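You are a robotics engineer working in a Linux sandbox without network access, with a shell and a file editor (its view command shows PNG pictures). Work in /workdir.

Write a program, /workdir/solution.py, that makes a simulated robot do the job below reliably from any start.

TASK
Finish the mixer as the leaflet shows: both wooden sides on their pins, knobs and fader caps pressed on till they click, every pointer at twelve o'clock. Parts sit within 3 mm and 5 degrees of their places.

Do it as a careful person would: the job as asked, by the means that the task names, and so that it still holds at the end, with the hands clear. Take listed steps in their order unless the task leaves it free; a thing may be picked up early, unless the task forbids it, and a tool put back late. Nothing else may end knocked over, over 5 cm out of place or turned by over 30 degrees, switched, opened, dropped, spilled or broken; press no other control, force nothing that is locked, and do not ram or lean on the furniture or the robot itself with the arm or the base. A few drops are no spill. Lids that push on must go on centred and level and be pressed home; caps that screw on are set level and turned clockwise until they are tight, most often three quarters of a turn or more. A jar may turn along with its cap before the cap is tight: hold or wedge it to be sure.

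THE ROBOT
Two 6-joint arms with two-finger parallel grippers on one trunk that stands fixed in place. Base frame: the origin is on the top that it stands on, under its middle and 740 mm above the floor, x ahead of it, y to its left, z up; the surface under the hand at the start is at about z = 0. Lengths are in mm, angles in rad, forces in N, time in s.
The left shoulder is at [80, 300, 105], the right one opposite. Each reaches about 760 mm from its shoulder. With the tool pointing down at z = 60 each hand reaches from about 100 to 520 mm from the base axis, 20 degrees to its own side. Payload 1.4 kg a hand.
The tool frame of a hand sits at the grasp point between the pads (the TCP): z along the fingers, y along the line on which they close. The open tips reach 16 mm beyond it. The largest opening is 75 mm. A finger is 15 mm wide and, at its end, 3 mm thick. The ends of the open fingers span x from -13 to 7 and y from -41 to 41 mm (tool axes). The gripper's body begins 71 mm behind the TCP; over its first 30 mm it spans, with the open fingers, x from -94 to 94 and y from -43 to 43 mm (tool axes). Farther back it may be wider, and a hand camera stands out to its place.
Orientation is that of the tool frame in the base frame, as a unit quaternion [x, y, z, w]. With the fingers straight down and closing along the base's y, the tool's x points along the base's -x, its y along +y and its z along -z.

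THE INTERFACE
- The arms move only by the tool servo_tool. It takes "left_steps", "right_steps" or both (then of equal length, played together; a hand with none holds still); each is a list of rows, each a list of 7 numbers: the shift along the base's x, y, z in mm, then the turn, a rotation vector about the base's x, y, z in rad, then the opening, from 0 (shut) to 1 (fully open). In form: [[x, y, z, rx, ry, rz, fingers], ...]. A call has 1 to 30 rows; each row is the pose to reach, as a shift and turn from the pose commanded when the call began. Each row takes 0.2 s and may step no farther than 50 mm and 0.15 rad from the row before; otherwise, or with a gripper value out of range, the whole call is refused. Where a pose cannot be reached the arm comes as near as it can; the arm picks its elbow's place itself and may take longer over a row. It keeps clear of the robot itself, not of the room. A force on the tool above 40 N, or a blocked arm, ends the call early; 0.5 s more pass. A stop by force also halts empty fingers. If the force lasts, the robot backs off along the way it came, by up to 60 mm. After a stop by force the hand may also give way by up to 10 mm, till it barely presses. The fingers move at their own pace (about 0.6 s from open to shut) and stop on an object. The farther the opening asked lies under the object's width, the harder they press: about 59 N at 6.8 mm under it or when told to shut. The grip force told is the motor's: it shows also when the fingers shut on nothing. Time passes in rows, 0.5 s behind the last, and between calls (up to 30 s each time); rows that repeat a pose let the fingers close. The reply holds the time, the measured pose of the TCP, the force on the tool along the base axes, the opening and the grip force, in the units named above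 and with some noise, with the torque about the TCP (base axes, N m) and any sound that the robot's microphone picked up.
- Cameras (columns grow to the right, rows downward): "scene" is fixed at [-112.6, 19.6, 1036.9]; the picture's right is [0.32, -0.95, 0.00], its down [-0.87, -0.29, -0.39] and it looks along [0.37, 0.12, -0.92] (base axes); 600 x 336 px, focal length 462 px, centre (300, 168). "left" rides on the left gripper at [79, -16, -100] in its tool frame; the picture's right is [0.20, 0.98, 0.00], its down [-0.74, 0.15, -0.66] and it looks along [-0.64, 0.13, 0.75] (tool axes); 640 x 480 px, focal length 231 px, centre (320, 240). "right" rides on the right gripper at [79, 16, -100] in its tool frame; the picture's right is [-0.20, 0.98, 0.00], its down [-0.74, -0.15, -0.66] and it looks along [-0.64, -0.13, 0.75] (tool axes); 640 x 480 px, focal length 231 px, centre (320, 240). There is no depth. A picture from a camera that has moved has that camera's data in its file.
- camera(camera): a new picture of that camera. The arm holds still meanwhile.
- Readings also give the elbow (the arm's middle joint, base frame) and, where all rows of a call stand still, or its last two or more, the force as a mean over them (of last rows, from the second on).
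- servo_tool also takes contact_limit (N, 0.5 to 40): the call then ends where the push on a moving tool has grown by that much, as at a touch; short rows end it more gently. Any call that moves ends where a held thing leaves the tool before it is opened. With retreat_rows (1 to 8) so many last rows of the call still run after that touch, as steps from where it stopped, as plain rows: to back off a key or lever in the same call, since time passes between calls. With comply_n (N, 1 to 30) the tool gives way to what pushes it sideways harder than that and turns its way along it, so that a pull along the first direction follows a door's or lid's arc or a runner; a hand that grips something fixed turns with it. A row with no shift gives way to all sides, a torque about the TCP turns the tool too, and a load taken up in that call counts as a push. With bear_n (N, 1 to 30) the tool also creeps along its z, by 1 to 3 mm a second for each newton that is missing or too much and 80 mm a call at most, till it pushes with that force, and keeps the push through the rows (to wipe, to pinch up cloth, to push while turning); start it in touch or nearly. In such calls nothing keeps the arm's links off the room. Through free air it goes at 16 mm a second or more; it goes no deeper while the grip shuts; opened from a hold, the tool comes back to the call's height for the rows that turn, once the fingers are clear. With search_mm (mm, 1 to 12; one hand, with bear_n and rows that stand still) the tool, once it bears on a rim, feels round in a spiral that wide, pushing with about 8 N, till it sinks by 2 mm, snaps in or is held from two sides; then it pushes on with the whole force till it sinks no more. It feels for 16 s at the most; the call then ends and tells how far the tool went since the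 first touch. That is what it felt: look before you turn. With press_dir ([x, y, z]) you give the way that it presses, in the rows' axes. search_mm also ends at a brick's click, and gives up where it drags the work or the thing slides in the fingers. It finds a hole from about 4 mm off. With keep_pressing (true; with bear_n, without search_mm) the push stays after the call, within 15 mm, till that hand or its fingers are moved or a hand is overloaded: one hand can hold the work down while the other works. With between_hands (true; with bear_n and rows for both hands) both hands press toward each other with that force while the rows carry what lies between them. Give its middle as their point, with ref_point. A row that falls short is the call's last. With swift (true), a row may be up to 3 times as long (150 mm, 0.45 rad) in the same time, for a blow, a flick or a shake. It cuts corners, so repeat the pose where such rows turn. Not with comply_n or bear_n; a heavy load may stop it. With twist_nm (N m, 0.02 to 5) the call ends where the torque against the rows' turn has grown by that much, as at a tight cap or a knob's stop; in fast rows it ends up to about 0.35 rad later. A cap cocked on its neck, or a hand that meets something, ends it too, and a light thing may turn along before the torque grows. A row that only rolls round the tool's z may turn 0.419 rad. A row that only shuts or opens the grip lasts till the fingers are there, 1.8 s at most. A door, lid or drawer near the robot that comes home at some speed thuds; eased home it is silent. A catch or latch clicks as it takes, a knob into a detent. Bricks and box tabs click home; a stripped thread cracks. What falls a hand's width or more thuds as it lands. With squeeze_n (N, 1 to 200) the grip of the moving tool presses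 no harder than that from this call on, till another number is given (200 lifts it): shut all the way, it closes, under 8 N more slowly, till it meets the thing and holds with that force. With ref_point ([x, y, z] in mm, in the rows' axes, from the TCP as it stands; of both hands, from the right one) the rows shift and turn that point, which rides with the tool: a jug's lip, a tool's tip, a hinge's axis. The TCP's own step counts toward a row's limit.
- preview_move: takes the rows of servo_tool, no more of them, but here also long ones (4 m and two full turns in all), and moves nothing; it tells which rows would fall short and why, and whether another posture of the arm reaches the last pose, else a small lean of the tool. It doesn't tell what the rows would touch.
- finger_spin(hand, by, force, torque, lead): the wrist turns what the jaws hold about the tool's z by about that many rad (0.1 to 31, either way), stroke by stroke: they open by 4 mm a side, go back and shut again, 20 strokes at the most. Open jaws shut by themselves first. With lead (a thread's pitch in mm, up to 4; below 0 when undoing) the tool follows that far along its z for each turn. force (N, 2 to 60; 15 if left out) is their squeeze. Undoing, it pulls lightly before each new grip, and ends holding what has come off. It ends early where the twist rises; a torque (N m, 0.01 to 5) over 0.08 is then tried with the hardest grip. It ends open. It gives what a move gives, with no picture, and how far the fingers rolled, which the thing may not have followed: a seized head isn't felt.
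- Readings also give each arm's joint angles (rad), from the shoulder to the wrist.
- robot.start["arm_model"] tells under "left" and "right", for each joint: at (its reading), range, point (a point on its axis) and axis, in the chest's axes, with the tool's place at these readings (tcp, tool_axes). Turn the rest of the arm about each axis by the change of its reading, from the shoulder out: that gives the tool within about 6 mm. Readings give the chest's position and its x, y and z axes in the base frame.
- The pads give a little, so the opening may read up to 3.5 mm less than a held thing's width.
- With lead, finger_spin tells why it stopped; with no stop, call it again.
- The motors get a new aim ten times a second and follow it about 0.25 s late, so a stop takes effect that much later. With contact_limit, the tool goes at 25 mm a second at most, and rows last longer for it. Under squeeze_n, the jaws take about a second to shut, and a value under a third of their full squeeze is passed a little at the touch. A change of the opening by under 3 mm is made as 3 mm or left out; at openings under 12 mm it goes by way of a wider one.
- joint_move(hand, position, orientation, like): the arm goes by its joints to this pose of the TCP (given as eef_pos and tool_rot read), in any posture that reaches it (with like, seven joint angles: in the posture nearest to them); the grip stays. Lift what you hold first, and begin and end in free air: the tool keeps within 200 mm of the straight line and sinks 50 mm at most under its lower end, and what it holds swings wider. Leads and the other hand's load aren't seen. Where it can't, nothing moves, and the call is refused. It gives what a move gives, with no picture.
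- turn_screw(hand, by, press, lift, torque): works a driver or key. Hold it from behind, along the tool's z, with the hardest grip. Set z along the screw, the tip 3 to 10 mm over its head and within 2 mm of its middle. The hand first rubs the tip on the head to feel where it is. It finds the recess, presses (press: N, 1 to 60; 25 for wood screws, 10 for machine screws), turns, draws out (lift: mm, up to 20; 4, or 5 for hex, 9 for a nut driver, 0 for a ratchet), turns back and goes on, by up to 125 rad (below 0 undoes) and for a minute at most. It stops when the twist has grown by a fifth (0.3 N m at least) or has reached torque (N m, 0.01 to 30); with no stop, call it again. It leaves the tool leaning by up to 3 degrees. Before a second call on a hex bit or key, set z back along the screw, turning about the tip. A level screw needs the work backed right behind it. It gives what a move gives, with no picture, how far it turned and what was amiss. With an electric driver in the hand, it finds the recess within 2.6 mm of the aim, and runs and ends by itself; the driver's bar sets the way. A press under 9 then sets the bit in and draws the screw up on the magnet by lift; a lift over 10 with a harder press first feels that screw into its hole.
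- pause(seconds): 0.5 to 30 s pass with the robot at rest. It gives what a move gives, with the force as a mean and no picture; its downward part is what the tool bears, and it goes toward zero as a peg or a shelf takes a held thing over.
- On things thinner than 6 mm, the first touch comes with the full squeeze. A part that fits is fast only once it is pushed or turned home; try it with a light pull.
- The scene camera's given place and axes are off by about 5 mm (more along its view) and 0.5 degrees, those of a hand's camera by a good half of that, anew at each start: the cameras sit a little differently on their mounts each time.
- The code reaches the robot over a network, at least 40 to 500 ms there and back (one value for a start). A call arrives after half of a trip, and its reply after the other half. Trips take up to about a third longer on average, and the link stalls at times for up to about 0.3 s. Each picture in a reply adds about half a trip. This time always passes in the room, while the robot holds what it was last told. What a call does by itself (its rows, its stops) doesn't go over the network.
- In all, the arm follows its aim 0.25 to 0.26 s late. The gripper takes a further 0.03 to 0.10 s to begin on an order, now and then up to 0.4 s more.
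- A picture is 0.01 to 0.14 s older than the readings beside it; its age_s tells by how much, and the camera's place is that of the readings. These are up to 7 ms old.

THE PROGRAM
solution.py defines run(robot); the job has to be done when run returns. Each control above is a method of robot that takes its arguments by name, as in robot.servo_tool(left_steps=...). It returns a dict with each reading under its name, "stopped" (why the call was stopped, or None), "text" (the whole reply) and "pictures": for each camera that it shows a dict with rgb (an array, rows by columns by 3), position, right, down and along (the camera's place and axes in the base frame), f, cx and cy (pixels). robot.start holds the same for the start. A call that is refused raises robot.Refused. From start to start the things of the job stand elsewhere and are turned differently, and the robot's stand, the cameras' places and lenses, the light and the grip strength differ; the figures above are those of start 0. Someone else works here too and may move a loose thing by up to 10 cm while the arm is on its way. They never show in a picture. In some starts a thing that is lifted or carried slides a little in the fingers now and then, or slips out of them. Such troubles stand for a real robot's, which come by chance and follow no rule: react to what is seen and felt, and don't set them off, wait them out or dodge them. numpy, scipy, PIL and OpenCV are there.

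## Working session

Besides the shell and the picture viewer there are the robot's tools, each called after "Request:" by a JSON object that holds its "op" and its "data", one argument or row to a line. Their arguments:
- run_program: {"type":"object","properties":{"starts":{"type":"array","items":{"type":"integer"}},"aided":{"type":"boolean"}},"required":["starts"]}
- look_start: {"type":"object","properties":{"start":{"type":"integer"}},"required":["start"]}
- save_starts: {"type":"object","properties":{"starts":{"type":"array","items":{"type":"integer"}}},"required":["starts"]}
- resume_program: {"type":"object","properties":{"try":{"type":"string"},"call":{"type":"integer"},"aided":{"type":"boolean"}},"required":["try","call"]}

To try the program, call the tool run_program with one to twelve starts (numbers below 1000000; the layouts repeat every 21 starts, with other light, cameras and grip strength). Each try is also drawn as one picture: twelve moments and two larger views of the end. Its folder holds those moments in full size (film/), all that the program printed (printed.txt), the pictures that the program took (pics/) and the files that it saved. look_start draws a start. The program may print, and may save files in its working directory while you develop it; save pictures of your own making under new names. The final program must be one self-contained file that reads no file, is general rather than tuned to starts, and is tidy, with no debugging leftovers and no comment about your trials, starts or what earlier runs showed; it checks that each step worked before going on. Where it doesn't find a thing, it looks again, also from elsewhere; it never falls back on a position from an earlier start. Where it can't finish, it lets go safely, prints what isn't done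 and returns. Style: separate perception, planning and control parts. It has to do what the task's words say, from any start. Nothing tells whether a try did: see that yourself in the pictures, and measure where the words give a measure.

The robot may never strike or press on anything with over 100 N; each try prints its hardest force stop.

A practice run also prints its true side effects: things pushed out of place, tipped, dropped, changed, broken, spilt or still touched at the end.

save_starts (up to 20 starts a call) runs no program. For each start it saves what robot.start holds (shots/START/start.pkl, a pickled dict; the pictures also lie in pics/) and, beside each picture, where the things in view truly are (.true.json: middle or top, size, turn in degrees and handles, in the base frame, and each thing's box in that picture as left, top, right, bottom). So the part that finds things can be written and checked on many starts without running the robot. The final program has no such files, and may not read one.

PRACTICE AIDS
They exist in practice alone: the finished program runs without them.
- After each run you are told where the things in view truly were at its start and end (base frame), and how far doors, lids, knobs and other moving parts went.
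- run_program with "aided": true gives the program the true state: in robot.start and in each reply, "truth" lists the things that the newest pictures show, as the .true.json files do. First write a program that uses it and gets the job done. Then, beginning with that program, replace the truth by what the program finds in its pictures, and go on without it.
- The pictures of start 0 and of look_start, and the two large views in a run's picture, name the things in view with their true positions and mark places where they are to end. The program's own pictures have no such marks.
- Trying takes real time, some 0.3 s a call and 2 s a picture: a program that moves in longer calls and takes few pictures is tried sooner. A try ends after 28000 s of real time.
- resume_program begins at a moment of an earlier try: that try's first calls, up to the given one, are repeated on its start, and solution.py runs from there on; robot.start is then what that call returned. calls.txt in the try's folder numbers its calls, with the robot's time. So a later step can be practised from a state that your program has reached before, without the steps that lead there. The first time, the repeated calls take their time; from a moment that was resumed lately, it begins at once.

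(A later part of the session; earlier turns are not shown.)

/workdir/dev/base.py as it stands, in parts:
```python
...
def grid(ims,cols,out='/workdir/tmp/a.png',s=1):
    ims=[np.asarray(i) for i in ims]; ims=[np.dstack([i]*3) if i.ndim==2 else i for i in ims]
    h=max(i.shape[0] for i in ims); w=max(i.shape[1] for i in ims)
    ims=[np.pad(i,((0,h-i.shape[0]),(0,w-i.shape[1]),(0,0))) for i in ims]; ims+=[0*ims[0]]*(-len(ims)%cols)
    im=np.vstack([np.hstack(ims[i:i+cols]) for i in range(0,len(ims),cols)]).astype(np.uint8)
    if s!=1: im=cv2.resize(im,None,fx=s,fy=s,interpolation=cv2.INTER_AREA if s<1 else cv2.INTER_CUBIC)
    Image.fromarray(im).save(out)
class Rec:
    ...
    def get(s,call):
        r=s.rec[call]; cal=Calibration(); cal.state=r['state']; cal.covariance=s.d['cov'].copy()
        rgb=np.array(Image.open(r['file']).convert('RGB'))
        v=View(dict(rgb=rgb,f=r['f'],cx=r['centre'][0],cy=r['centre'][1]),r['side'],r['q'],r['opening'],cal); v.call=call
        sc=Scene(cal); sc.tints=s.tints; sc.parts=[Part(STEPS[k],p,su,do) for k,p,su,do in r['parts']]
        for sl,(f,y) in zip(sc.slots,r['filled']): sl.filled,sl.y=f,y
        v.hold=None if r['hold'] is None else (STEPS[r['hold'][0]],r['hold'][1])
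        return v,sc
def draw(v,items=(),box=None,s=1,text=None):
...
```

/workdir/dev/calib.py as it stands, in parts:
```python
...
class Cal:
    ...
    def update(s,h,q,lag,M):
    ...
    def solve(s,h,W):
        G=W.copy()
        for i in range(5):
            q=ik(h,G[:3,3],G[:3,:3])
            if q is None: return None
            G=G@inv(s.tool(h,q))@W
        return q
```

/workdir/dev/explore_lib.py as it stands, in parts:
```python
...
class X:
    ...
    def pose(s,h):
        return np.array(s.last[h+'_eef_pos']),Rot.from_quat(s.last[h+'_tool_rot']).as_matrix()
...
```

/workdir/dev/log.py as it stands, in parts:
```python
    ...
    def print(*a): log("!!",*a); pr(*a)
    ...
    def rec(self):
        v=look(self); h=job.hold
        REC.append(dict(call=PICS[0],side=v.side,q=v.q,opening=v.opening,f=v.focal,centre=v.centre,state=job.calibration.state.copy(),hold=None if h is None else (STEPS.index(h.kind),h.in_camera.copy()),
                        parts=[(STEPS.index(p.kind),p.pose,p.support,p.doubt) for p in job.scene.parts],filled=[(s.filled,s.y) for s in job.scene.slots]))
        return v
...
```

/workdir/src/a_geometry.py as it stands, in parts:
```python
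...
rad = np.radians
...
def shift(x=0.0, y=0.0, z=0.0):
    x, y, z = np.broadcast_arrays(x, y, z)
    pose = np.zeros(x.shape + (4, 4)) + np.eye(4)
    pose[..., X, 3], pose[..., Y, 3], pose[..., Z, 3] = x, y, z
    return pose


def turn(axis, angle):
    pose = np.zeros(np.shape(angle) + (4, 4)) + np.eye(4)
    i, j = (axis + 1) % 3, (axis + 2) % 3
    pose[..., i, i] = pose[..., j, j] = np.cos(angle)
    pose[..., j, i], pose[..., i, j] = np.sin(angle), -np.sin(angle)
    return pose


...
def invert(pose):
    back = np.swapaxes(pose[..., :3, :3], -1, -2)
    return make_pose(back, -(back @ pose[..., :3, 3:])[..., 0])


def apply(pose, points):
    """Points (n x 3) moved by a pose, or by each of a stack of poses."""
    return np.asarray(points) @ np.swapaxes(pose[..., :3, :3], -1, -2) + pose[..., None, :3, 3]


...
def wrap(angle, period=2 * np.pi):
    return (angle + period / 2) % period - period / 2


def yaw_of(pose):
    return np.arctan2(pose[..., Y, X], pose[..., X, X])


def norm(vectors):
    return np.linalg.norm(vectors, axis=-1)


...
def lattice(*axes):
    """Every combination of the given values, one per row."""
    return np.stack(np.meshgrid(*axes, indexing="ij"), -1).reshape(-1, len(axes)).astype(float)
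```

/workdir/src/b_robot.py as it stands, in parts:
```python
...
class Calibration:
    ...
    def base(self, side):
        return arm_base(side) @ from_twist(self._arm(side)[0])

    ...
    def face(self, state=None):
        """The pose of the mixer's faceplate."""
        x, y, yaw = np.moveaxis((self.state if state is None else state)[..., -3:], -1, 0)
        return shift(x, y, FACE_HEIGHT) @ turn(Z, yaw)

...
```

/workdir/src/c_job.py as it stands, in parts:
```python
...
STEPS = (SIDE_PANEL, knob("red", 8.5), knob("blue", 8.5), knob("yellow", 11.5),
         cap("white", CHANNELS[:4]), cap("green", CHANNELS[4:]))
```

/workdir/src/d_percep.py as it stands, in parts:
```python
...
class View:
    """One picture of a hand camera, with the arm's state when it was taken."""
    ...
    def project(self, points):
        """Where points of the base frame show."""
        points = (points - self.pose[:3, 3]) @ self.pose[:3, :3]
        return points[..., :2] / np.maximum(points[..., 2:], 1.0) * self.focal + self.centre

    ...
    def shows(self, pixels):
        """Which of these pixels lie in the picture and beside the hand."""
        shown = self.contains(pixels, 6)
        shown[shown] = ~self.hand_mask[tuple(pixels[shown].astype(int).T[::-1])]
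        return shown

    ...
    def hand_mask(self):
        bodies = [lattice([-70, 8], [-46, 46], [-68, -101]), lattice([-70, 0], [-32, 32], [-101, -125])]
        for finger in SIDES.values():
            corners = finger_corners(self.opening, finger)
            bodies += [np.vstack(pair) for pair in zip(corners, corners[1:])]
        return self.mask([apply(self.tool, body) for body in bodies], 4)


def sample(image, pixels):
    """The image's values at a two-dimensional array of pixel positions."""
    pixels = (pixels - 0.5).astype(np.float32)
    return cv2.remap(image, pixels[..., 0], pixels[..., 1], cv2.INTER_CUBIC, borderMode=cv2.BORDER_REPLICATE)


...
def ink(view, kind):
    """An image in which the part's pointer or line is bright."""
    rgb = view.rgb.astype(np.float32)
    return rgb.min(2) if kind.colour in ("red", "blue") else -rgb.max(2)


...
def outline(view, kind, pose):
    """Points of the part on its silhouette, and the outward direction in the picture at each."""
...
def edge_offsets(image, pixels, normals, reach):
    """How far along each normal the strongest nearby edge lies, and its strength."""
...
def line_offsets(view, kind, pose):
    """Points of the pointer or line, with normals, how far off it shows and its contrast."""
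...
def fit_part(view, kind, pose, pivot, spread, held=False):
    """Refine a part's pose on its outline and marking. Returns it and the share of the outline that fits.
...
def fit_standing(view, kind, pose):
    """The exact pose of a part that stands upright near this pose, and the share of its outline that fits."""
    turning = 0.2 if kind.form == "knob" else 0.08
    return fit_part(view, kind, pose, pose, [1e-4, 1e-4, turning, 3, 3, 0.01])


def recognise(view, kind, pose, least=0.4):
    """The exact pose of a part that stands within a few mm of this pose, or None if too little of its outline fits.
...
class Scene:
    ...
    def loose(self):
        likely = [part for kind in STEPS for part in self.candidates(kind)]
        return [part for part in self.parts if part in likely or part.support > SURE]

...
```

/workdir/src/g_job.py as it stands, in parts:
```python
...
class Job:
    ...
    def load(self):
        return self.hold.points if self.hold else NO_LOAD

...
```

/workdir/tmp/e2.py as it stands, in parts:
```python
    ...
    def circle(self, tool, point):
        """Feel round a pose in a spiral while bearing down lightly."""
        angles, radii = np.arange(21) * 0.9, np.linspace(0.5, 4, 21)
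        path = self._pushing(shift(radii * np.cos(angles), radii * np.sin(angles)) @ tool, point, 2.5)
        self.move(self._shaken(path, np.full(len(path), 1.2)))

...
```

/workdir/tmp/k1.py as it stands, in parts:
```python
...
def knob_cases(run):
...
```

Request:
{"op": "run_program", "data": {
  "starts": [56],
  "aided": true
}}

```text
start 56: the program ran to its end; ended at 681 s after 411 calls; force stops 0; side effects: none; picture: runs/026_start56/film.png
truly, at the start (base frame, mm): mixer middle [304.0, 61.0, 31.0], turned 2.0 degrees; walnut side panel middle [362.0, 252.0, 27.0], turned 85.0 degrees; walnut side panel middle [325.0, -83.0, 27.0], turned -89.0 degrees; red mixer knob middle [326.0, 202.0, 9.0], turned -68.0 degrees; red mixer knob middle [315.0, -178.0, 9.0], turned 36.0 degrees; red mixer knob middle [337.0, 425.0, 9.0], turned -175.0 degrees; red mixer knob middle [169.0, -159.0, 9.0], turned -127.0 degrees; blue mixer knob middle [165.0, 253.0, 9.0], turned 90.0 degrees; blue mixer knob middle [358.0, -149.0, 9.0], turned -148.0 degrees; blue mixer knob middle [236.0, -264.0, 9.0], turned -177.0 degrees; blue mixer knob middle [336.0, 296.0, 9.0], turned -119.0 degrees; yellow mixer knob middle [305.0, -135.0, 9.0], turned -108.0 degrees; white fader cap middle [279.0, 429.0, 7.0], turned 100.0 degrees; white fader cap middle [428.0, -208.0, 7.0], turned 70.0 degrees; white fader cap middle [335.0, 337.0, 7.0], turned -118.0 degrees; white fader cap middle [471.0, -164.0, 7.0], turned 125.0 degrees
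truly, at the end (base frame, mm): mixer middle [304.0, 61.0, 31.0], turned 2.0 degrees; walnut side panel middle [362.0, 252.0, 27.0], turned 85.0 degrees; walnut side panel middle [325.0, -83.0, 27.0], turned -89.0 degrees; red mixer knob middle [329.0, 209.0, 9.0], turned -81.0 degrees; red mixer knob middle [316.0, -180.0, 9.0], turned 33.0 degrees; red mixer knob middle [337.0, 425.0, 9.0], turned -175.0 degrees; red mixer knob middle [169.0, -159.0, 9.0], turned -127.0 degrees; blue mixer knob middle [358.0, -149.0, 9.0], turned -148.0 degrees; blue mixer knob middle [236.0, -264.0, 9.0], turned -177.0 degrees; blue mixer knob middle [336.0, 296.0, 9.0], turned -119.0 degrees; yellow mixer knob middle [307.0, -146.0, 9.0], turned -99.0 degrees; white fader cap middle [279.0, 429.0, 7.0], turned 100.0 degrees; white fader cap middle [428.0, -208.0, 7.0], turned 70.0 degrees; white fader cap middle [335.0, 337.0, 7.0], turned -118.0 degrees; green fader cap middle [274.0, 330.0, 7.0], turned -118.0 degrees; green patch lead middle [293.0, -350.0, 2.0]
```

```bash
cd /workdir && grep -E "EXP|base|end" runs/026_start56/log.txt | cut -c1-200
```

```text
114 base 75.0 67.5
120 EXP red 0 0 est -68.3 tool -0.1 -0.1 yaw -68.0 -68.0 -69.0 open 15.1
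126 EXP red 0 3 est -68.6 tool 0.1 -0.5 yaw -69.0 -69.0 -69.0 open 15.1
132 EXP red 0 -3 est -68.8 tool 0.1 0.0 yaw -69.0 -69.0 -67.0 open 15.4
138 EXP red 0 6 est -65.8 tool 0.3 -1.1 yaw -67.0 -67.0 -67.0 open 15.4
144 EXP red 0 -6 est -66.8 tool 0.0 0.5 yaw -67.0 -69.0 -69.0 open 15.4
150 EXP red 0 9 est -69.4 tool 0.1 -1.0 yaw -69.0 -68.0 -68.0 open 15.6
156 EXP red 0 -9 est -69.1 tool 0.0 -0.1 yaw -68.0 -69.0 -69.0 open 15.6
162 EXP red 0 2 est -69.3 tool -0.2 0.4 yaw -69.0 -69.0 -69.0 open 15.1
168 EXP red 0 -2 est -69.2 tool 0.1 0.1 yaw -69.0 -69.0 -69.0 open 15.1
174 EXP red 0 4 est -67.6 tool 0.1 -0.2 yaw -69.0 -69.0 -70.0 open 15.4
180 EXP red 0 -4 est -71.5 tool 0.0 0.0 yaw -70.0 -72.0 -72.0 open 15.4
186 EXP red 3 0 est -72.6 tool 0.0 0.1 yaw -72.0 -73.0 -73.0 open 15.4
192 EXP red 3 3 est -73.1 tool -0.3 -0.7 yaw -73.0 -73.0 -74.0 open 15.1
198 EXP red 3 -3 est -76.4 tool -0.1 0.2 yaw -74.0 -75.0 -75.0 open 15.4
204 EXP red 3 6 est -75.2 tool 0.2 -0.5 yaw -75.0 -75.0 -76.0 open 15.4
210 EXP red 3 -6 est -76.3 tool -0.2 0.0 yaw -76.0 -78.0 -78.0 open 15.4
216 EXP red 3 9 est -78.2 tool -0.2 -0.8 yaw -78.0 -76.0 -76.0 open 15.4
222 EXP red 3 -9 est -76.4 tool 0.0 0.6 yaw -76.0 -79.0 -80.0 open 15.6
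228 EXP red 3 2 est -80.8 tool 0.0 -0.6 yaw -80.0 -80.0 -80.0 open 15.1
234 EXP red 3 -2 est -80.2 tool 0.2 0.4 yaw -80.0 -79.0 -79.0 open 15.4
240 EXP red 3 4 est -78.8 tool -0.3 0.3 yaw -79.0 -78.0 -78.0 open 15.4
246 EXP red 3 -4 est -79.0 tool 0.1 -0.4 yaw -78.0 -81.0 -81.0 open 15.4
254 base -59.99999999999999 -67.5
260 EXP yellow 0 0 est -106.9 tool 0.3 2.3 yaw -108.0 -108.0 -108.0 open 21.1
266 EXP yellow 0 3 est -106.4 tool 0.1 1.0 yaw -108.0 -108.0 -108.0 open 21.1
272 EXP yellow 0 -3 est -107.2 tool -0.1 1.2 yaw -108.0 -107.0 -107.0 open 21.1
278 EXP yellow 0 6 est -106.2 tool -0.1 1.2 yaw -107.0 -106.0 -107.0 open 21.1
284 EXP yellow 0 -6 est -104.7 tool 0.2 2.9 yaw -105.0 -100.0 -100.0 open 20.6
290 EXP yellow 3 0 est -99.2 tool -0.1 1.2 yaw -100.0 -100.0 -100.0 open 21.1
296 EXP yellow 3 3 est -99.5 tool -0.1 -7.3 yaw -100.0 -99.0 -99.0 open 21.1
302 EXP yellow 3 -3 est -96.9 tool 0.2 2.1 yaw -99.0 -99.0 -99.0 open 21.1
308 EXP yellow 3 6 est -97.3 tool 0.1 0.9 yaw -99.0 -98.0 -99.0 open 21.1
314 EXP yellow 3 -6 est -97.8 tool 0.3 0.5 yaw -99.0 -99.0 -99.0 open 21.1
315 end 680.5 NoneType: None
```

```bash
cd /workdir && cat > tmp/k4.py <<'EOF'
# dataset of knob views with the true pointer direction
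exec(open('/workdir/tmp/k1.py').read().split("if __name__")[0])
L=pickle.load(open('tmp/layouts.pkl','rb')); data=[]
for f in sorted(glob.glob('runs/*/rec.pkl')):
    run=f.split('/')[1]
    if not '019'<=run[:3]<='024': continue
    R=Rec(run); lay=L[int(run.split('start')[1])%21]; m=lay[0]; M=shift(*m['centre'][:2])@turn(Z,rad(m['yaw']))
    face0=R.get(min(c for c in R.rec if c>108))[1].calibration.face()
    for k in knob_cases(run):
        if not all(x in k for x in('hover','close')): continue
        kind=[s for s in STEPS if s.colour==k['kind']][0]
        v,sc=R.get(k['close']); tip=apply(v.tool,[[0,0,30]])[0]
        ps=[q for q in sc.parts if q.kind is kind]
        if not ps: continue
        p=min(ps,key=lambda q:norm(q.pose[:3,3]-tip)).pose
        rel=(M@invert(face0)@p)[:2,3]; ts=[t for t in lay if t['name']==kind.colour+' mixer knob' and norm(np.array(t['centre'][:2])-rel)<8]
        if not ts: continue
        true=rad(ts[0]['yaw']-m['yaw'])+yaw_of(face0); item=dict(run=run,kind=kind.colour,true=true,views=[],call=k['close'],err=k['err'])
        for c in (k['hover'],k['close']):
            v,sc=R.get(c); q=recognise(v,kind,p)
            if q is None: break
            item['views'].append((c,q))
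        if len(item['views'])==2 and abs(wrap(yaw_of(p)-true))<rad(15): data.append(item)
pickle.dump(data,open('tmp/kdata.pkl','wb'))
E=np.degrees([[wrap(yaw_of(q)-d['true']) for _,q in d['views']] for d in data]); print(len(E),E.mean(0),E.std(0),np.corrcoef(E.T)[0,1],E.mean(1).std())
for d,e in zip(data,E):
    if abs(e).max()>2.8: print(d['run'],d['call'],d['kind'],e.round(1),d['err'])
EOF
python3 tmp/k4.py
```

```text
170 [-0.18 -0.29] [1.27 1.04] 0.3329921477524095 0.9434592056870171
019_start1 845 blue [0.3 2.9] 0.7
019_start16 251 red [-1.9 -3.1] -1.1
019_start9 180 red [-4.3 -1.1] 1.5
023_start43 392 blue [2.8 2. ] -2.0
024_start45 293 blue [ 0.3 -3.3] 4.6
024_start49 232 red [-3.9 -2. ] 1.5
024_start52 189 red [-2.9 -2.6] 2.6
024_start53 353 blue [-3.3 -0.1] -2.5
024_start54 345 blue [1.5 3.8] -0.9
```

```bash
cd /workdir && cat > tmp/k5.py <<'EOF'
exec(open('/workdir/dev/base.py').read())
data=pickle.load(open('tmp/kdata.pkl','rb')); Rs={}; out=[]
us=np.arange(-1.5,10.1,0.25); ws=np.arange(-3.5,3.51,0.125)
for d in data:
    R=Rs.setdefault(d['run'],None) or Rec(d['run']); Rs[d['run']]=R; kind=[s for s in STEPS if s.colour==d['kind']][0]; d['patch']=[]; d['dir']=[]; d['v']=[]
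    for c,q in d['views']:
        v,sc=R.get(c); t=shift(*q[:3,3])@turn(Z,d['true'])
        P=lattice(ws,us,[18]); px=v.project(apply(t,P)).reshape(len(ws),len(us),2)
        d['patch'].append(sample(ink(v,kind),px)); cam=(invert(t)@v.pose)[:3,3]; d['dir'].append((np.degrees(np.arctan2(cam[X],cam[Y])),np.degrees(np.arctan2(norm(cam[:2]),cam[Z]-18)),norm(cam)))
        x,y=v.project(apply(q,[[0,0,9]]))[0].astype(int); x0,y0=max(x-45,0),max(y-45,0)
        v.rgb=v.rgb[y0:y0+90,x0:x0+90].copy(); v.hand_mask_full=None; hm=R.get(c)[0].hand_mask[y0:y0+90,x0:x0+90].copy(); v.centre=v.centre-[x0,y0]; v.size=np.array(v.rgb.shape[1::-1]); v.__dict__['hand_mask']=hm; d['v'].append(v.__dict__)
pickle.dump(data,open('tmp/kdata2.pkl','wb'))
for j in (0,1):
    A=np.array([[*d['dir'][j],np.degrees(wrap(yaw_of(d['views'][j][1])-d['true'])),d['kind']=='yellow'] for d in data]); print('view',j,'tilt',A[:,1].mean(),A[:,1].std(),'dist',A[:,2].mean())
    for h in range(-180,180,30):
        m=abs(wrap(A[:,0]-h,360))<15
        if m.any(): print(h,m.sum(),A[m,3].mean().round(2),A[m,3].std().round(2))
ims=[]
for col in ('red','blue','yellow'):
  for j in (0,1):
    for h in (0,90,180,-90):
        ps=[d['patch'][j] for d in data if d['kind']==col and abs(wrap(d['dir'][j][0]-h,360))<45] or [np.zeros((len(ws),len(us)))]
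        p=np.mean([(p-p.min())/(np.ptp(p)+1e-9) for p in ps],0); ims.append(cv2.resize(p*255,(len(us)*4,len(ws)*2)))
grid(ims,8)
EOF
python3 tmp/k5.py
```

```text
view 0 tilt 21.7056514354942 6.101289027198544 dist 236.73040433146636
-180 17 0.38 1.29
-150 12 -0.26 1.39
-120 16 -0.45 1.17
-90 44 -0.49 1.52
-60 12 -0.52 0.9
-30 4 0.56 0.78
0 1 -0.49 0.0
30 1 1.54 0.0
60 14 -0.45 0.92
90 26 0.32 1.12
120 16 -0.01 0.6
150 7 -0.52 1.13
view 1 tilt 32.55670673975092 5.914826800990806 dist 163.48224459004538
-180 18 -0.02 0.75
-150 8 -0.51 0.66
-120 12 -0.54 0.7
-90 51 -0.93 1.0
-60 7 -0.45 0.56
-30 5 0.33 1.78
0 3 -0.43 0.53
30 2 -0.17 0.63
60 11 0.34 0.83
90 32 0.4 0.92
120 11 -0.12 0.82
150 10 -0.35 0.73
```

View /workdir/tmp/a.png

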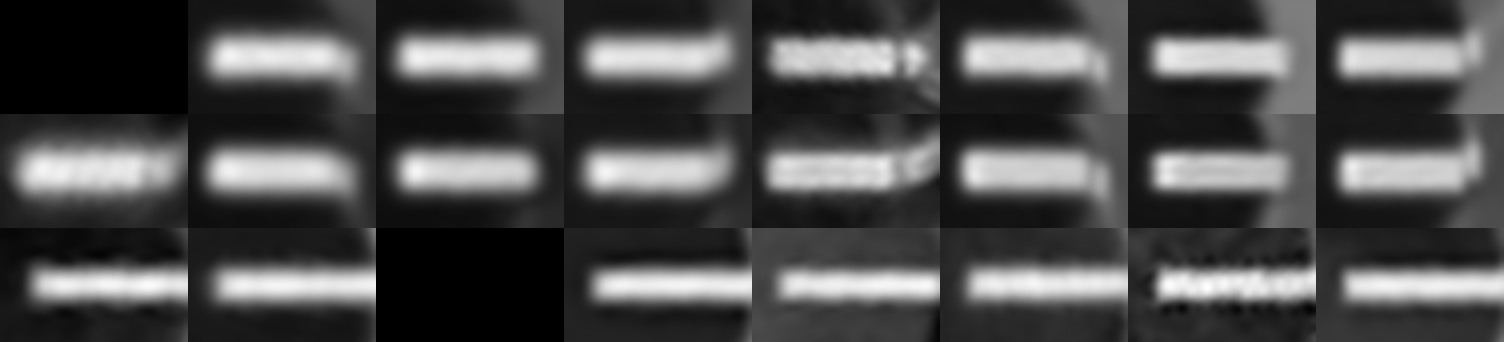

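```bash
cd /workdir && cat > tmp/k6.py <<'EOF'
exec(open('/workdir/dev/base.py').read())
data=pickle.load(open('tmp/kdata2.pkl','rb'))
def mk(dd): v=View.__new__(View); v.__dict__.update(dd); return v
def measure(v,kind,pose,r0,r1,dz,half,n=12,thr=0.25):
    rs=np.linspace(r0,kind.half[Y]-r1,n); offs=np.linspace(-half,half,25)
    for it in range(3):
        px=v.project(apply(pose,lattice(offs,rs,[18+dz]))).reshape(len(offs),n,2).swapaxes(0,1)
        prof=sample(ink(v,kind),px); fl=np.linspace(prof[:,:2].mean(1),prof[:,-2:].mean(1),25).T; con=(prof-fl).max(1)
        mass=np.clip(prof-fl-thr*con[:,None],1e-6,None); x=(mass*offs).sum(1)/mass.sum(1)
        if it<2: pose=pose@turn(Z,-(x*rs).sum()/(rs*rs).sum())
    return pose,rs,x,con
def est(m,lam):
    pose,rs,x,con=m; A=np.c_[rs,np.ones(len(rs))]; s=np.linalg.solve(A.T@A/len(rs)+np.diag([0,lam]),A.T@x/len(rs)); return yaw_of(pose)-s[0]
V=[[mk(x) for x in d['v']] for d in data]; K=[[s for s in STEPS if s.colour==d['kind']][0] for d in data]
for r0,r1,dz,half,thr in [(1.3,2.4,0,2.4,.25),(1.3,2.4,.1,2.4,.25),(1.3,2.4,.2,2.4,.25),(1.0,2.2,.15,2.4,.25),(1.0,2.8,.15,2.4,.25),(1.0,2.4,.15,2.0,.25),(1.0,2.4,.15,2.4,.1),(1.0,2.4,.15,2.4,.45),(1.0,2.4,.15,3,.25)]:
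    M=[[measure(v,k,q,r0,r1,dz,half,thr=thr) for v,(_,q) in zip(vs,d['views'])] for vs,k,d in zip(V,K,data)]; o=''
    for lam in (0,.03,.1,.3,1,100):
        E=np.degrees([[wrap(est(m,lam)-d['true']) for m in ms] for ms,d in zip(M,data)]); f=E@[.4,.6]
        o+=f' | {E[:,0].std():.2f} {E[:,1].std():.2f} {f.std():.2f} {abs(f).max():.1f}'
    print(r0,r1,dz,half,thr,o)
EOF
python3 tmp/k6.py
```

```text
1.3 2.4 0 2.4 0.25  | 1.39 1.07 0.90 3.5 | 1.35 1.02 0.88 3.4 | 1.31 0.98 0.86 3.3 | 1.28 0.98 0.88 3.1 | 1.27 1.02 0.91 3.0 | 1.27 1.05 0.94 2.9
1.3 2.4 0.1 2.4 0.25  | 1.38 1.10 0.92 3.5 | 1.35 1.07 0.90 3.4 | 1.30 1.03 0.88 3.3 | 1.27 0.99 0.86 3.1 | 1.26 0.97 0.86 3.0 | 1.25 0.96 0.86 3.0
1.3 2.4 0.2 2.4 0.25  | 1.38 1.15 0.94 3.4 | 1.35 1.15 0.95 3.4 | 1.32 1.17 0.97 3.3 | 1.33 1.22 1.03 3.2 | 1.35 1.28 1.09 3.1 | 1.38 1.32 1.14 3.1
1.0 2.2 0.15 2.4 0.25  | 1.27 1.01 0.85 2.8 | 1.26 1.01 0.86 2.8 | 1.24 1.02 0.87 2.9 | 1.25 1.05 0.90 2.9 | 1.26 1.08 0.94 3.0 | 1.28 1.10 0.96 3.0
1.0 2.8 0.15 2.4 0.25  | 1.44 1.05 0.90 3.0 | 1.40 1.04 0.89 3.0 | 1.36 1.04 0.90 3.0 | 1.32 1.06 0.92 3.1 | 1.32 1.09 0.95 3.1 | 1.33 1.11 0.98 3.1
1.0 2.4 0.15 2.0 0.25  | 1.53 1.04 0.92 2.9 | 1.49 1.03 0.92 2.9 | 1.44 1.03 0.92 2.8 | 1.39 1.05 0.93 2.8 | 1.37 1.07 0.95 2.8 | 1.36 1.09 0.97 2.7
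1.0 2.4 0.15 2.4 0.1  | 1.21 0.99 0.84 2.8 | 1.21 0.99 0.84 2.9 | 1.21 1.01 0.86 2.9 | 1.22 1.04 0.90 3.0 | 1.25 1.08 0.93 3.1 | 1.28 1.11 0.96 3.1
1.0 2.4 0.15 2.4 0.45  | 1.46 1.10 0.92 3.0 | 1.42 1.08 0.92 3.0 | 1.38 1.08 0.92 2.9 | 1.34 1.08 0.93 2.9 | 1.33 1.10 0.96 2.9 | 1.33 1.12 0.99 2.9
1.0 2.4 0.15 3 0.25  | 1.35 1.00 0.87 2.3 | 1.32 1.00 0.87 2.3 | 1.29 1.00 0.87 2.3 | 1.28 1.04 0.90 2.6 | 1.29 1.07 0.94 2.9 | 1.31 1.11 0.97 3.1
```

```bash
cd /workdir && cat > tmp/k7.py <<'EOF'
exec(open('/workdir/tmp/k6.py').read().split("V=[[")[0])
R=Rec('024_start54'); kind=STEPS[2]; ims=[]
p=min([q for q in R.get(303)[1].parts if q.kind is kind],key=lambda q:norm(q.pose[:2,3]-[147,-457])).pose
for c in (299,303):
    v,sc=R.get(c); q=recognise(v,kind,p); print(c,np.degrees(yaw_of(q)),np.degrees(yaw_of(v.tool)),[round(np.degrees(est(measure(v,kind,q,1.0,2.2,.1,2.6,thr=.15),lam)),1) for lam in(0,.1,1,100)],measure(v,kind,q,1.0,2.2,.1,2.6)[2:])
    x,y=v.project(apply(q,[[0,0,12]]))[0]; v.rgb=np.clip(v.rgb*2.0,0,255).astype(np.uint8); ims+=[draw(v,[],(x,y,22),9),draw(v,[(kind,q,(0,255,0))],(x,y,22),9)]
grid(ims,4)
EOF
python3 tmp/k7.py
```

```text
299 -156.02383500374995 123.73125295326167 [np.float64(-156.2), np.float64(-156.1), np.float64(-156.0), np.float64(-155.9)] (array([-0.01, -0.02, -0.03, -0.02, -0.03, -0.02, -0.01,  0.01,  0.01,  0.02,  0.02, -0.  ]), array([82.65, 83.28, 83.48, 82.38, 80.9 , 79.99, 78.28, 75.94, 72.29, 68.78, 63.75, 58.94], dtype=float32))
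303 -148.92594343993272 114.1568566576652 [np.float64(-149.0), np.float64(-148.9), np.float64(-148.7), np.float64(-148.6)] (array([-0.21, -0.08,  0.01,  0.06,  0.1 ,  0.12,  0.13,  0.04, -0.04, -0.09, -0.1 ,  0.01]), array([40.41, 37.84, 35.56, 34.11, 34.31, 34.66, 31.6 , 28.94, 27.6 , 24.4 , 18.46, 11.82], dtype=float32))
```

View /workdir/tmp/a.png

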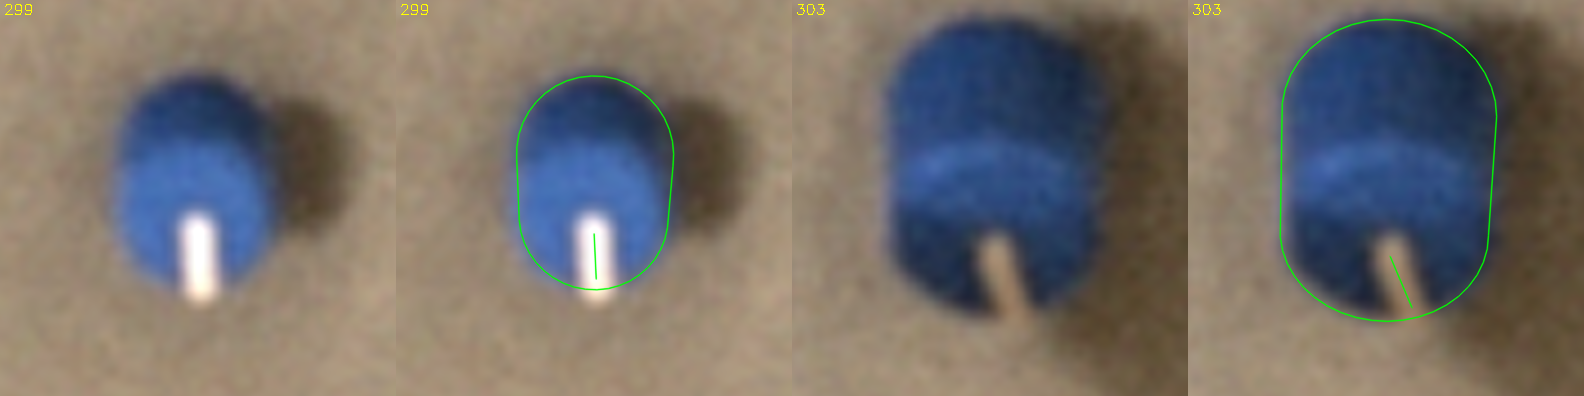

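```bash
cd /workdir && cat > tmp/k8.py <<'EOF'
exec(open('/workdir/tmp/k6.py').read().split("for r0,r1,dz")[0])
def marking(kind):
    return lattice([0], np.linspace(R0, kind.half[Y] - R1, 8), [kind.height+DZ]), np.array([1.0, 0, 0])
for R0,R1,DZ in [(1.3,2.4,0),(1.0,2.4,.08),(1.0,2.8,.08),(0.8,3.2,.08)]:
    P=[[fit_standing(v,k,q)[0] for v,(_,q) in zip(vs,d['views'])] for vs,k,d in zip(V,K,data)]
    E=np.degrees([[wrap(yaw_of(p)-d['true']) for p in ps] for ps,d in zip(P,data)])
    C=np.array([[np.median(line_offsets(v,k,p)[3]) for v,p in zip(vs,ps)] for vs,ps,k in zip(V,P,K)])
    print(R0,R1,DZ,E.std(0),abs(E).max(0))
    for j in (0,1): print('  ',[(lo,int(m.sum()),E[m,j].std().round(2).item()) for lo,hi in((0,30),(30,45),(45,70),(70,100),(100,300)) if (m:=(C[:,j]>=lo)&(C[:,j]<hi)).any()])
    for c0 in (0,30,50):
        var=np.array([1.2,.8])**2*(1+(c0/C)**2); w=1/var; f=(E*w).sum(1)/w.sum(1); print('   fused',c0,f.std().round(2),abs(f).max().round(1))
EOF
python3 tmp/k8.py
```

```text
1.3 2.4 0 [1.26 1.05] [4.35 3.9 ]
   [(0, 1, 0.0), (45, 15, 0.89), (70, 41, 1.29), (100, 113, 1.28)]
   [(0, 2, 1.58), (30, 16, 1.33), (45, 56, 0.96), (70, 65, 0.97), (100, 31, 0.97)]
   fused 0 0.93 3.2
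   fused 30 0.92 3.1
   fused 50 0.91 3.1
1.0 2.4 0.08 [1.22 0.91] [4.28 2.94]
   [(0, 1, 0.0), (45, 15, 0.9), (70, 40, 1.27), (100, 114, 1.24)]
   [(0, 2, 1.17), (30, 16, 1.21), (45, 54, 0.86), (70, 66, 0.81), (100, 32, 0.82)]
   fused 0 0.82 2.7
   fused 30 0.81 2.7
   fused 50 0.81 2.7
1.0 2.8 0.08 [1.31 0.96] [4.37 3.46]
   [(0, 1, 0.0), (45, 15, 0.93), (70, 40, 1.47), (100, 114, 1.29)]
   [(0, 2, 1.36), (30, 16, 1.16), (45, 55, 0.91), (70, 66, 0.89), (100, 31, 0.88)]
   fused 0 0.85 2.8
   fused 30 0.84 2.8
   fused 50 0.84 2.8
0.8 3.2 0.08 [1.38 0.99] [4.37 3.89]
   [(0, 1, 0.0), (45, 15, 1.08), (70, 41, 1.6), (100, 113, 1.33)]
   [(0, 2, 1.27), (30, 16, 1.07), (45, 54, 0.94), (70, 66, 0.94), (100, 32, 0.85)]
   fused 0 0.86 2.7
   fused 30 0.86 2.7
   fused 50 0.86 2.7
```

```bash
cd /workdir && cat > tmp/h3.py <<'EOF'
exec(open('/workdir/dev/base.py').read())
ims=[]
for a in sys.argv[1:]:
    run,c=a.split(':'); R=Rec(run); c=min(k for k in R.rec if k>=int(c) and R.rec[k]['hold']); v,sc=R.get(c); k,p=v.hold; p=v.pose@p
    q,sh=fit_part(v,k,p,p,[0.003, 0.003, 0.02, 1.5, 4, 0.01],True); pts,n=outline(v,k,q); px=v.project(apply(q,pts)); free=v.shows(px)
    rgb = v.rgb.astype(np.float32); image = np.dstack([rgb.mean(2) * 0.35, rgb[..., 0] - rgb[..., 1], rgb[..., 2] - rgb[..., 1]])
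    o,s=edge_offsets(image,px,n,1.5); v.rgb=np.clip(v.rgb*1.6,0,255).astype(np.uint8); im=cv2.resize(v.rgb,None,fx=2.5,fy=2.5,interpolation=cv2.INTER_CUBIC)
    for P,f,oo,ss in zip(px,free,o,s):
        if f: cv2.circle(im,tuple(map(int,P*2.5)),1,(0,255,0) if abs(oo)<1 and ss>5 else (255,0,0) if ss>5 else (0,120,255),-1)
    im=im[:850,550:1050].copy(); cv2.putText(im,f'{run[4:]} {c} {sh:.2f}',(3,14),0,.5,(255,255,0)); ims.append(im)
grid(ims,4)
EOF
python3 tmp/h3.py 024_start44:106 024_start50:105 024_start54:105 024_start54:121 024_start48:181 024_start48:210 024_start52:105 024_start45:108
```

```text
(no output)
```

View /workdir/tmp/a.png

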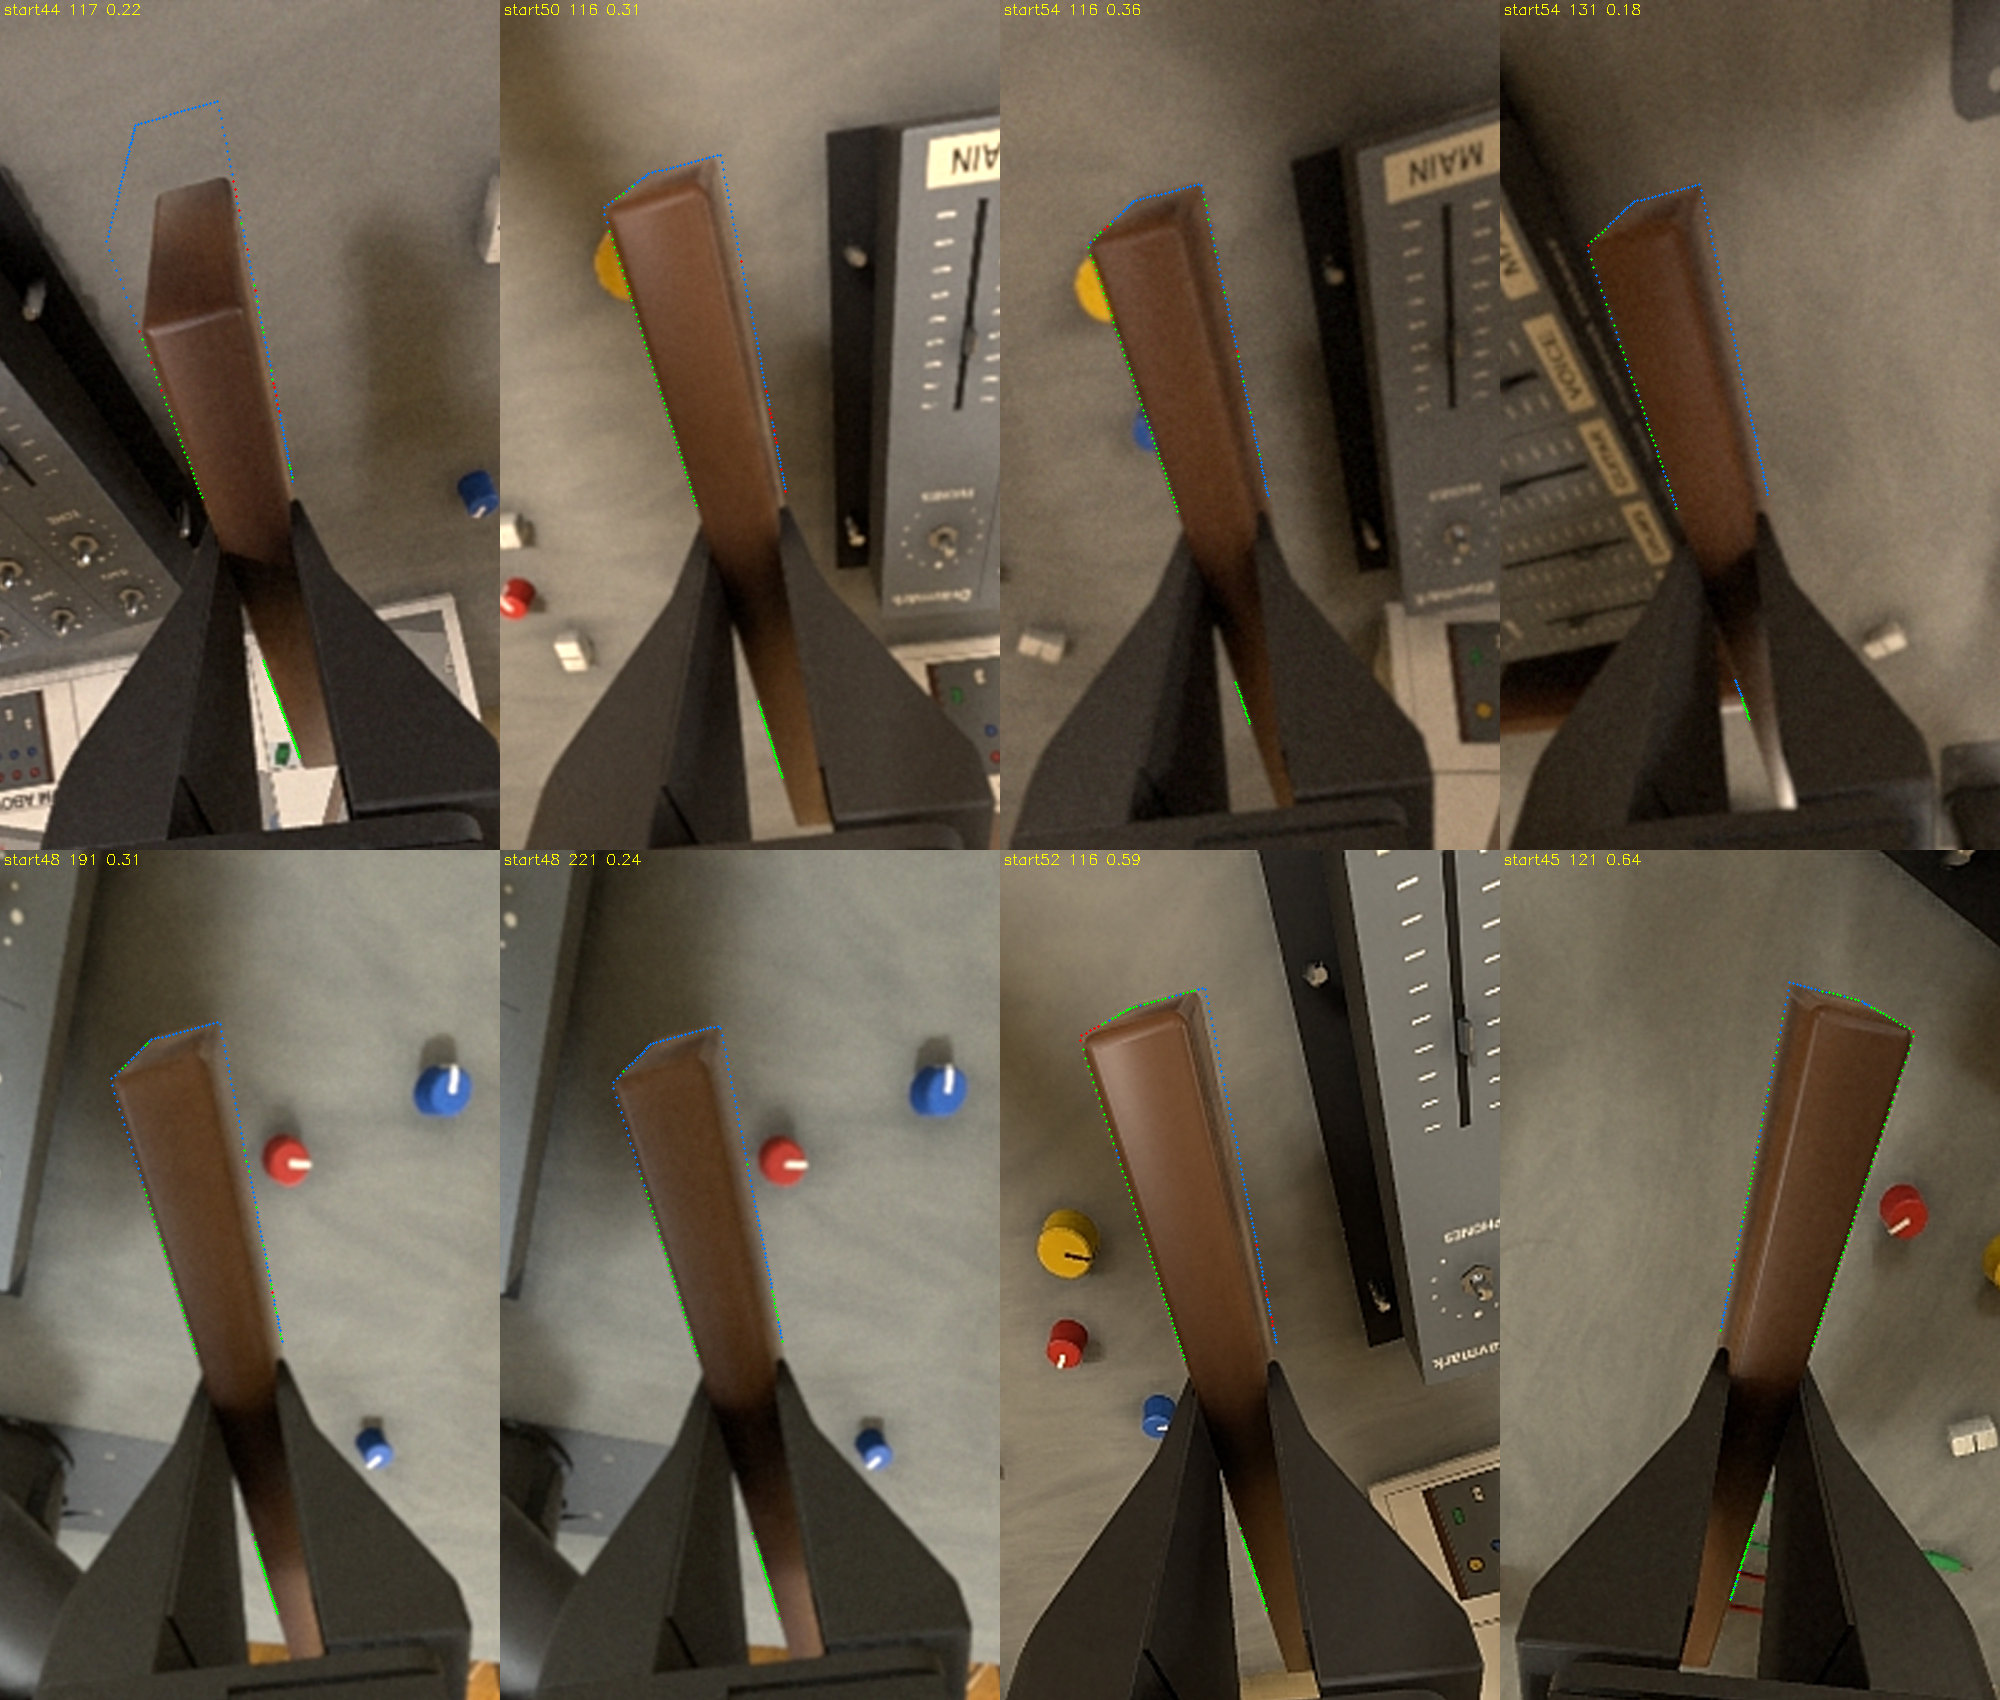

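```bash
cd /workdir && cat > tmp/v8.py <<'EOF'
exec(open('/workdir/dev/base.py').read())
ims=[]
for a in sys.argv[1:]:
    run,cs=a.split(':'); R=Rec(run)
    for c in map(int,cs.split(',')):
        c=min(k for k in R.rec if k>=c); v,sc=R.get(c); it=[(p.kind,p.pose,(0,255,0)) for p in sc.loose()]
        if v.hold: it=[(v.hold[0],v.pose@v.hold[1],(255,0,255))]
        v.rgb=np.clip(v.rgb*1.4,0,255).astype(np.uint8)
        ims.append(draw(v,it,(320,190,150),1.6,f'{run[9:]} {c}'))
grid(ims,4)
EOF
grep -h -B3 "not where" runs/024_start5[42]/log.txt runs/024_start44/log.txt| cut -c1-120 | grep -v '^--' | awk '{printf "%s | ", $0} END{print ""}' | cut -c1-2500; python3 tmp/v8.py 024_start54:153,497,507,585,592,600 024_start44:110,114,290 024_start52:606,716 024_start48:486
```

```text
604 green cap R at [ 400. -449.] pitch 0 open 32 cost 1.9 slot 80  1448.5 | 607   recognise [] | 607   recognise [] | 607 !! green cap: it is not where it was seen | 714 green cap R at [ 399. -444.] pitch 0 open 32 cost 3.9 slot 80  1728.0 | 717   recognise [] | 717   recognise [] | 717 !! green cap: it is not where it was seen | 151   -> R at [ 180. -121.] pitch 0 open 34 cost 0.2 slot 114  | 155   recognise [0.2 0.1 0.1 0.2 0.1 0.1 0.1 0.1 0.1] | 155   recognise [0.2 0.1 0.1 0.1 0.2 0.1 0.1 0.1 0.1] | 155 !! walnut side: it is not where it was seen | 496 green cap R at [423.  49.] pitch 24 open 25 cost 9.4 slot 80  1138.7 | 500   recognise [] | 500   recognise [] | 500 !! green cap: it is not where it was seen | 503   hover [ 0.   0.  -2.2 -0.7 -0.9  0. ] | 503   -> R at [423.  42.] pitch 12 open 42 cost 9.4 slot 80  | 507   recognise [] | 507 !! green cap: it is not where it was seen | 581   -> R at [ 181. -125.] pitch 0 open 42 cost 1.1 slot 80  | 585   recognise [] | 585   recognise [] |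 585 !! green cap: it is not where it was seen | 588   -> R at [ 180. -125.] pitch 12 open 42 cost 9.9 slot 80  | 592   recognise [] | 592   recognise [] | 592 !! green cap: it is not where it was seen | 596   -> R at [ 181. -124.] pitch -12 open 42 cost 12.1 slot 80  | 600   recognise [] | 600   recognise [] | 600 !! green cap: it is not where it was seen | 286   -> R at [ 196. -414.] pitch 0 open 35 cost 0.0 slot -2  | 290   recognise [] | 290   recognise [] | 290 !! blue knob: it is not where it was seen | 
```

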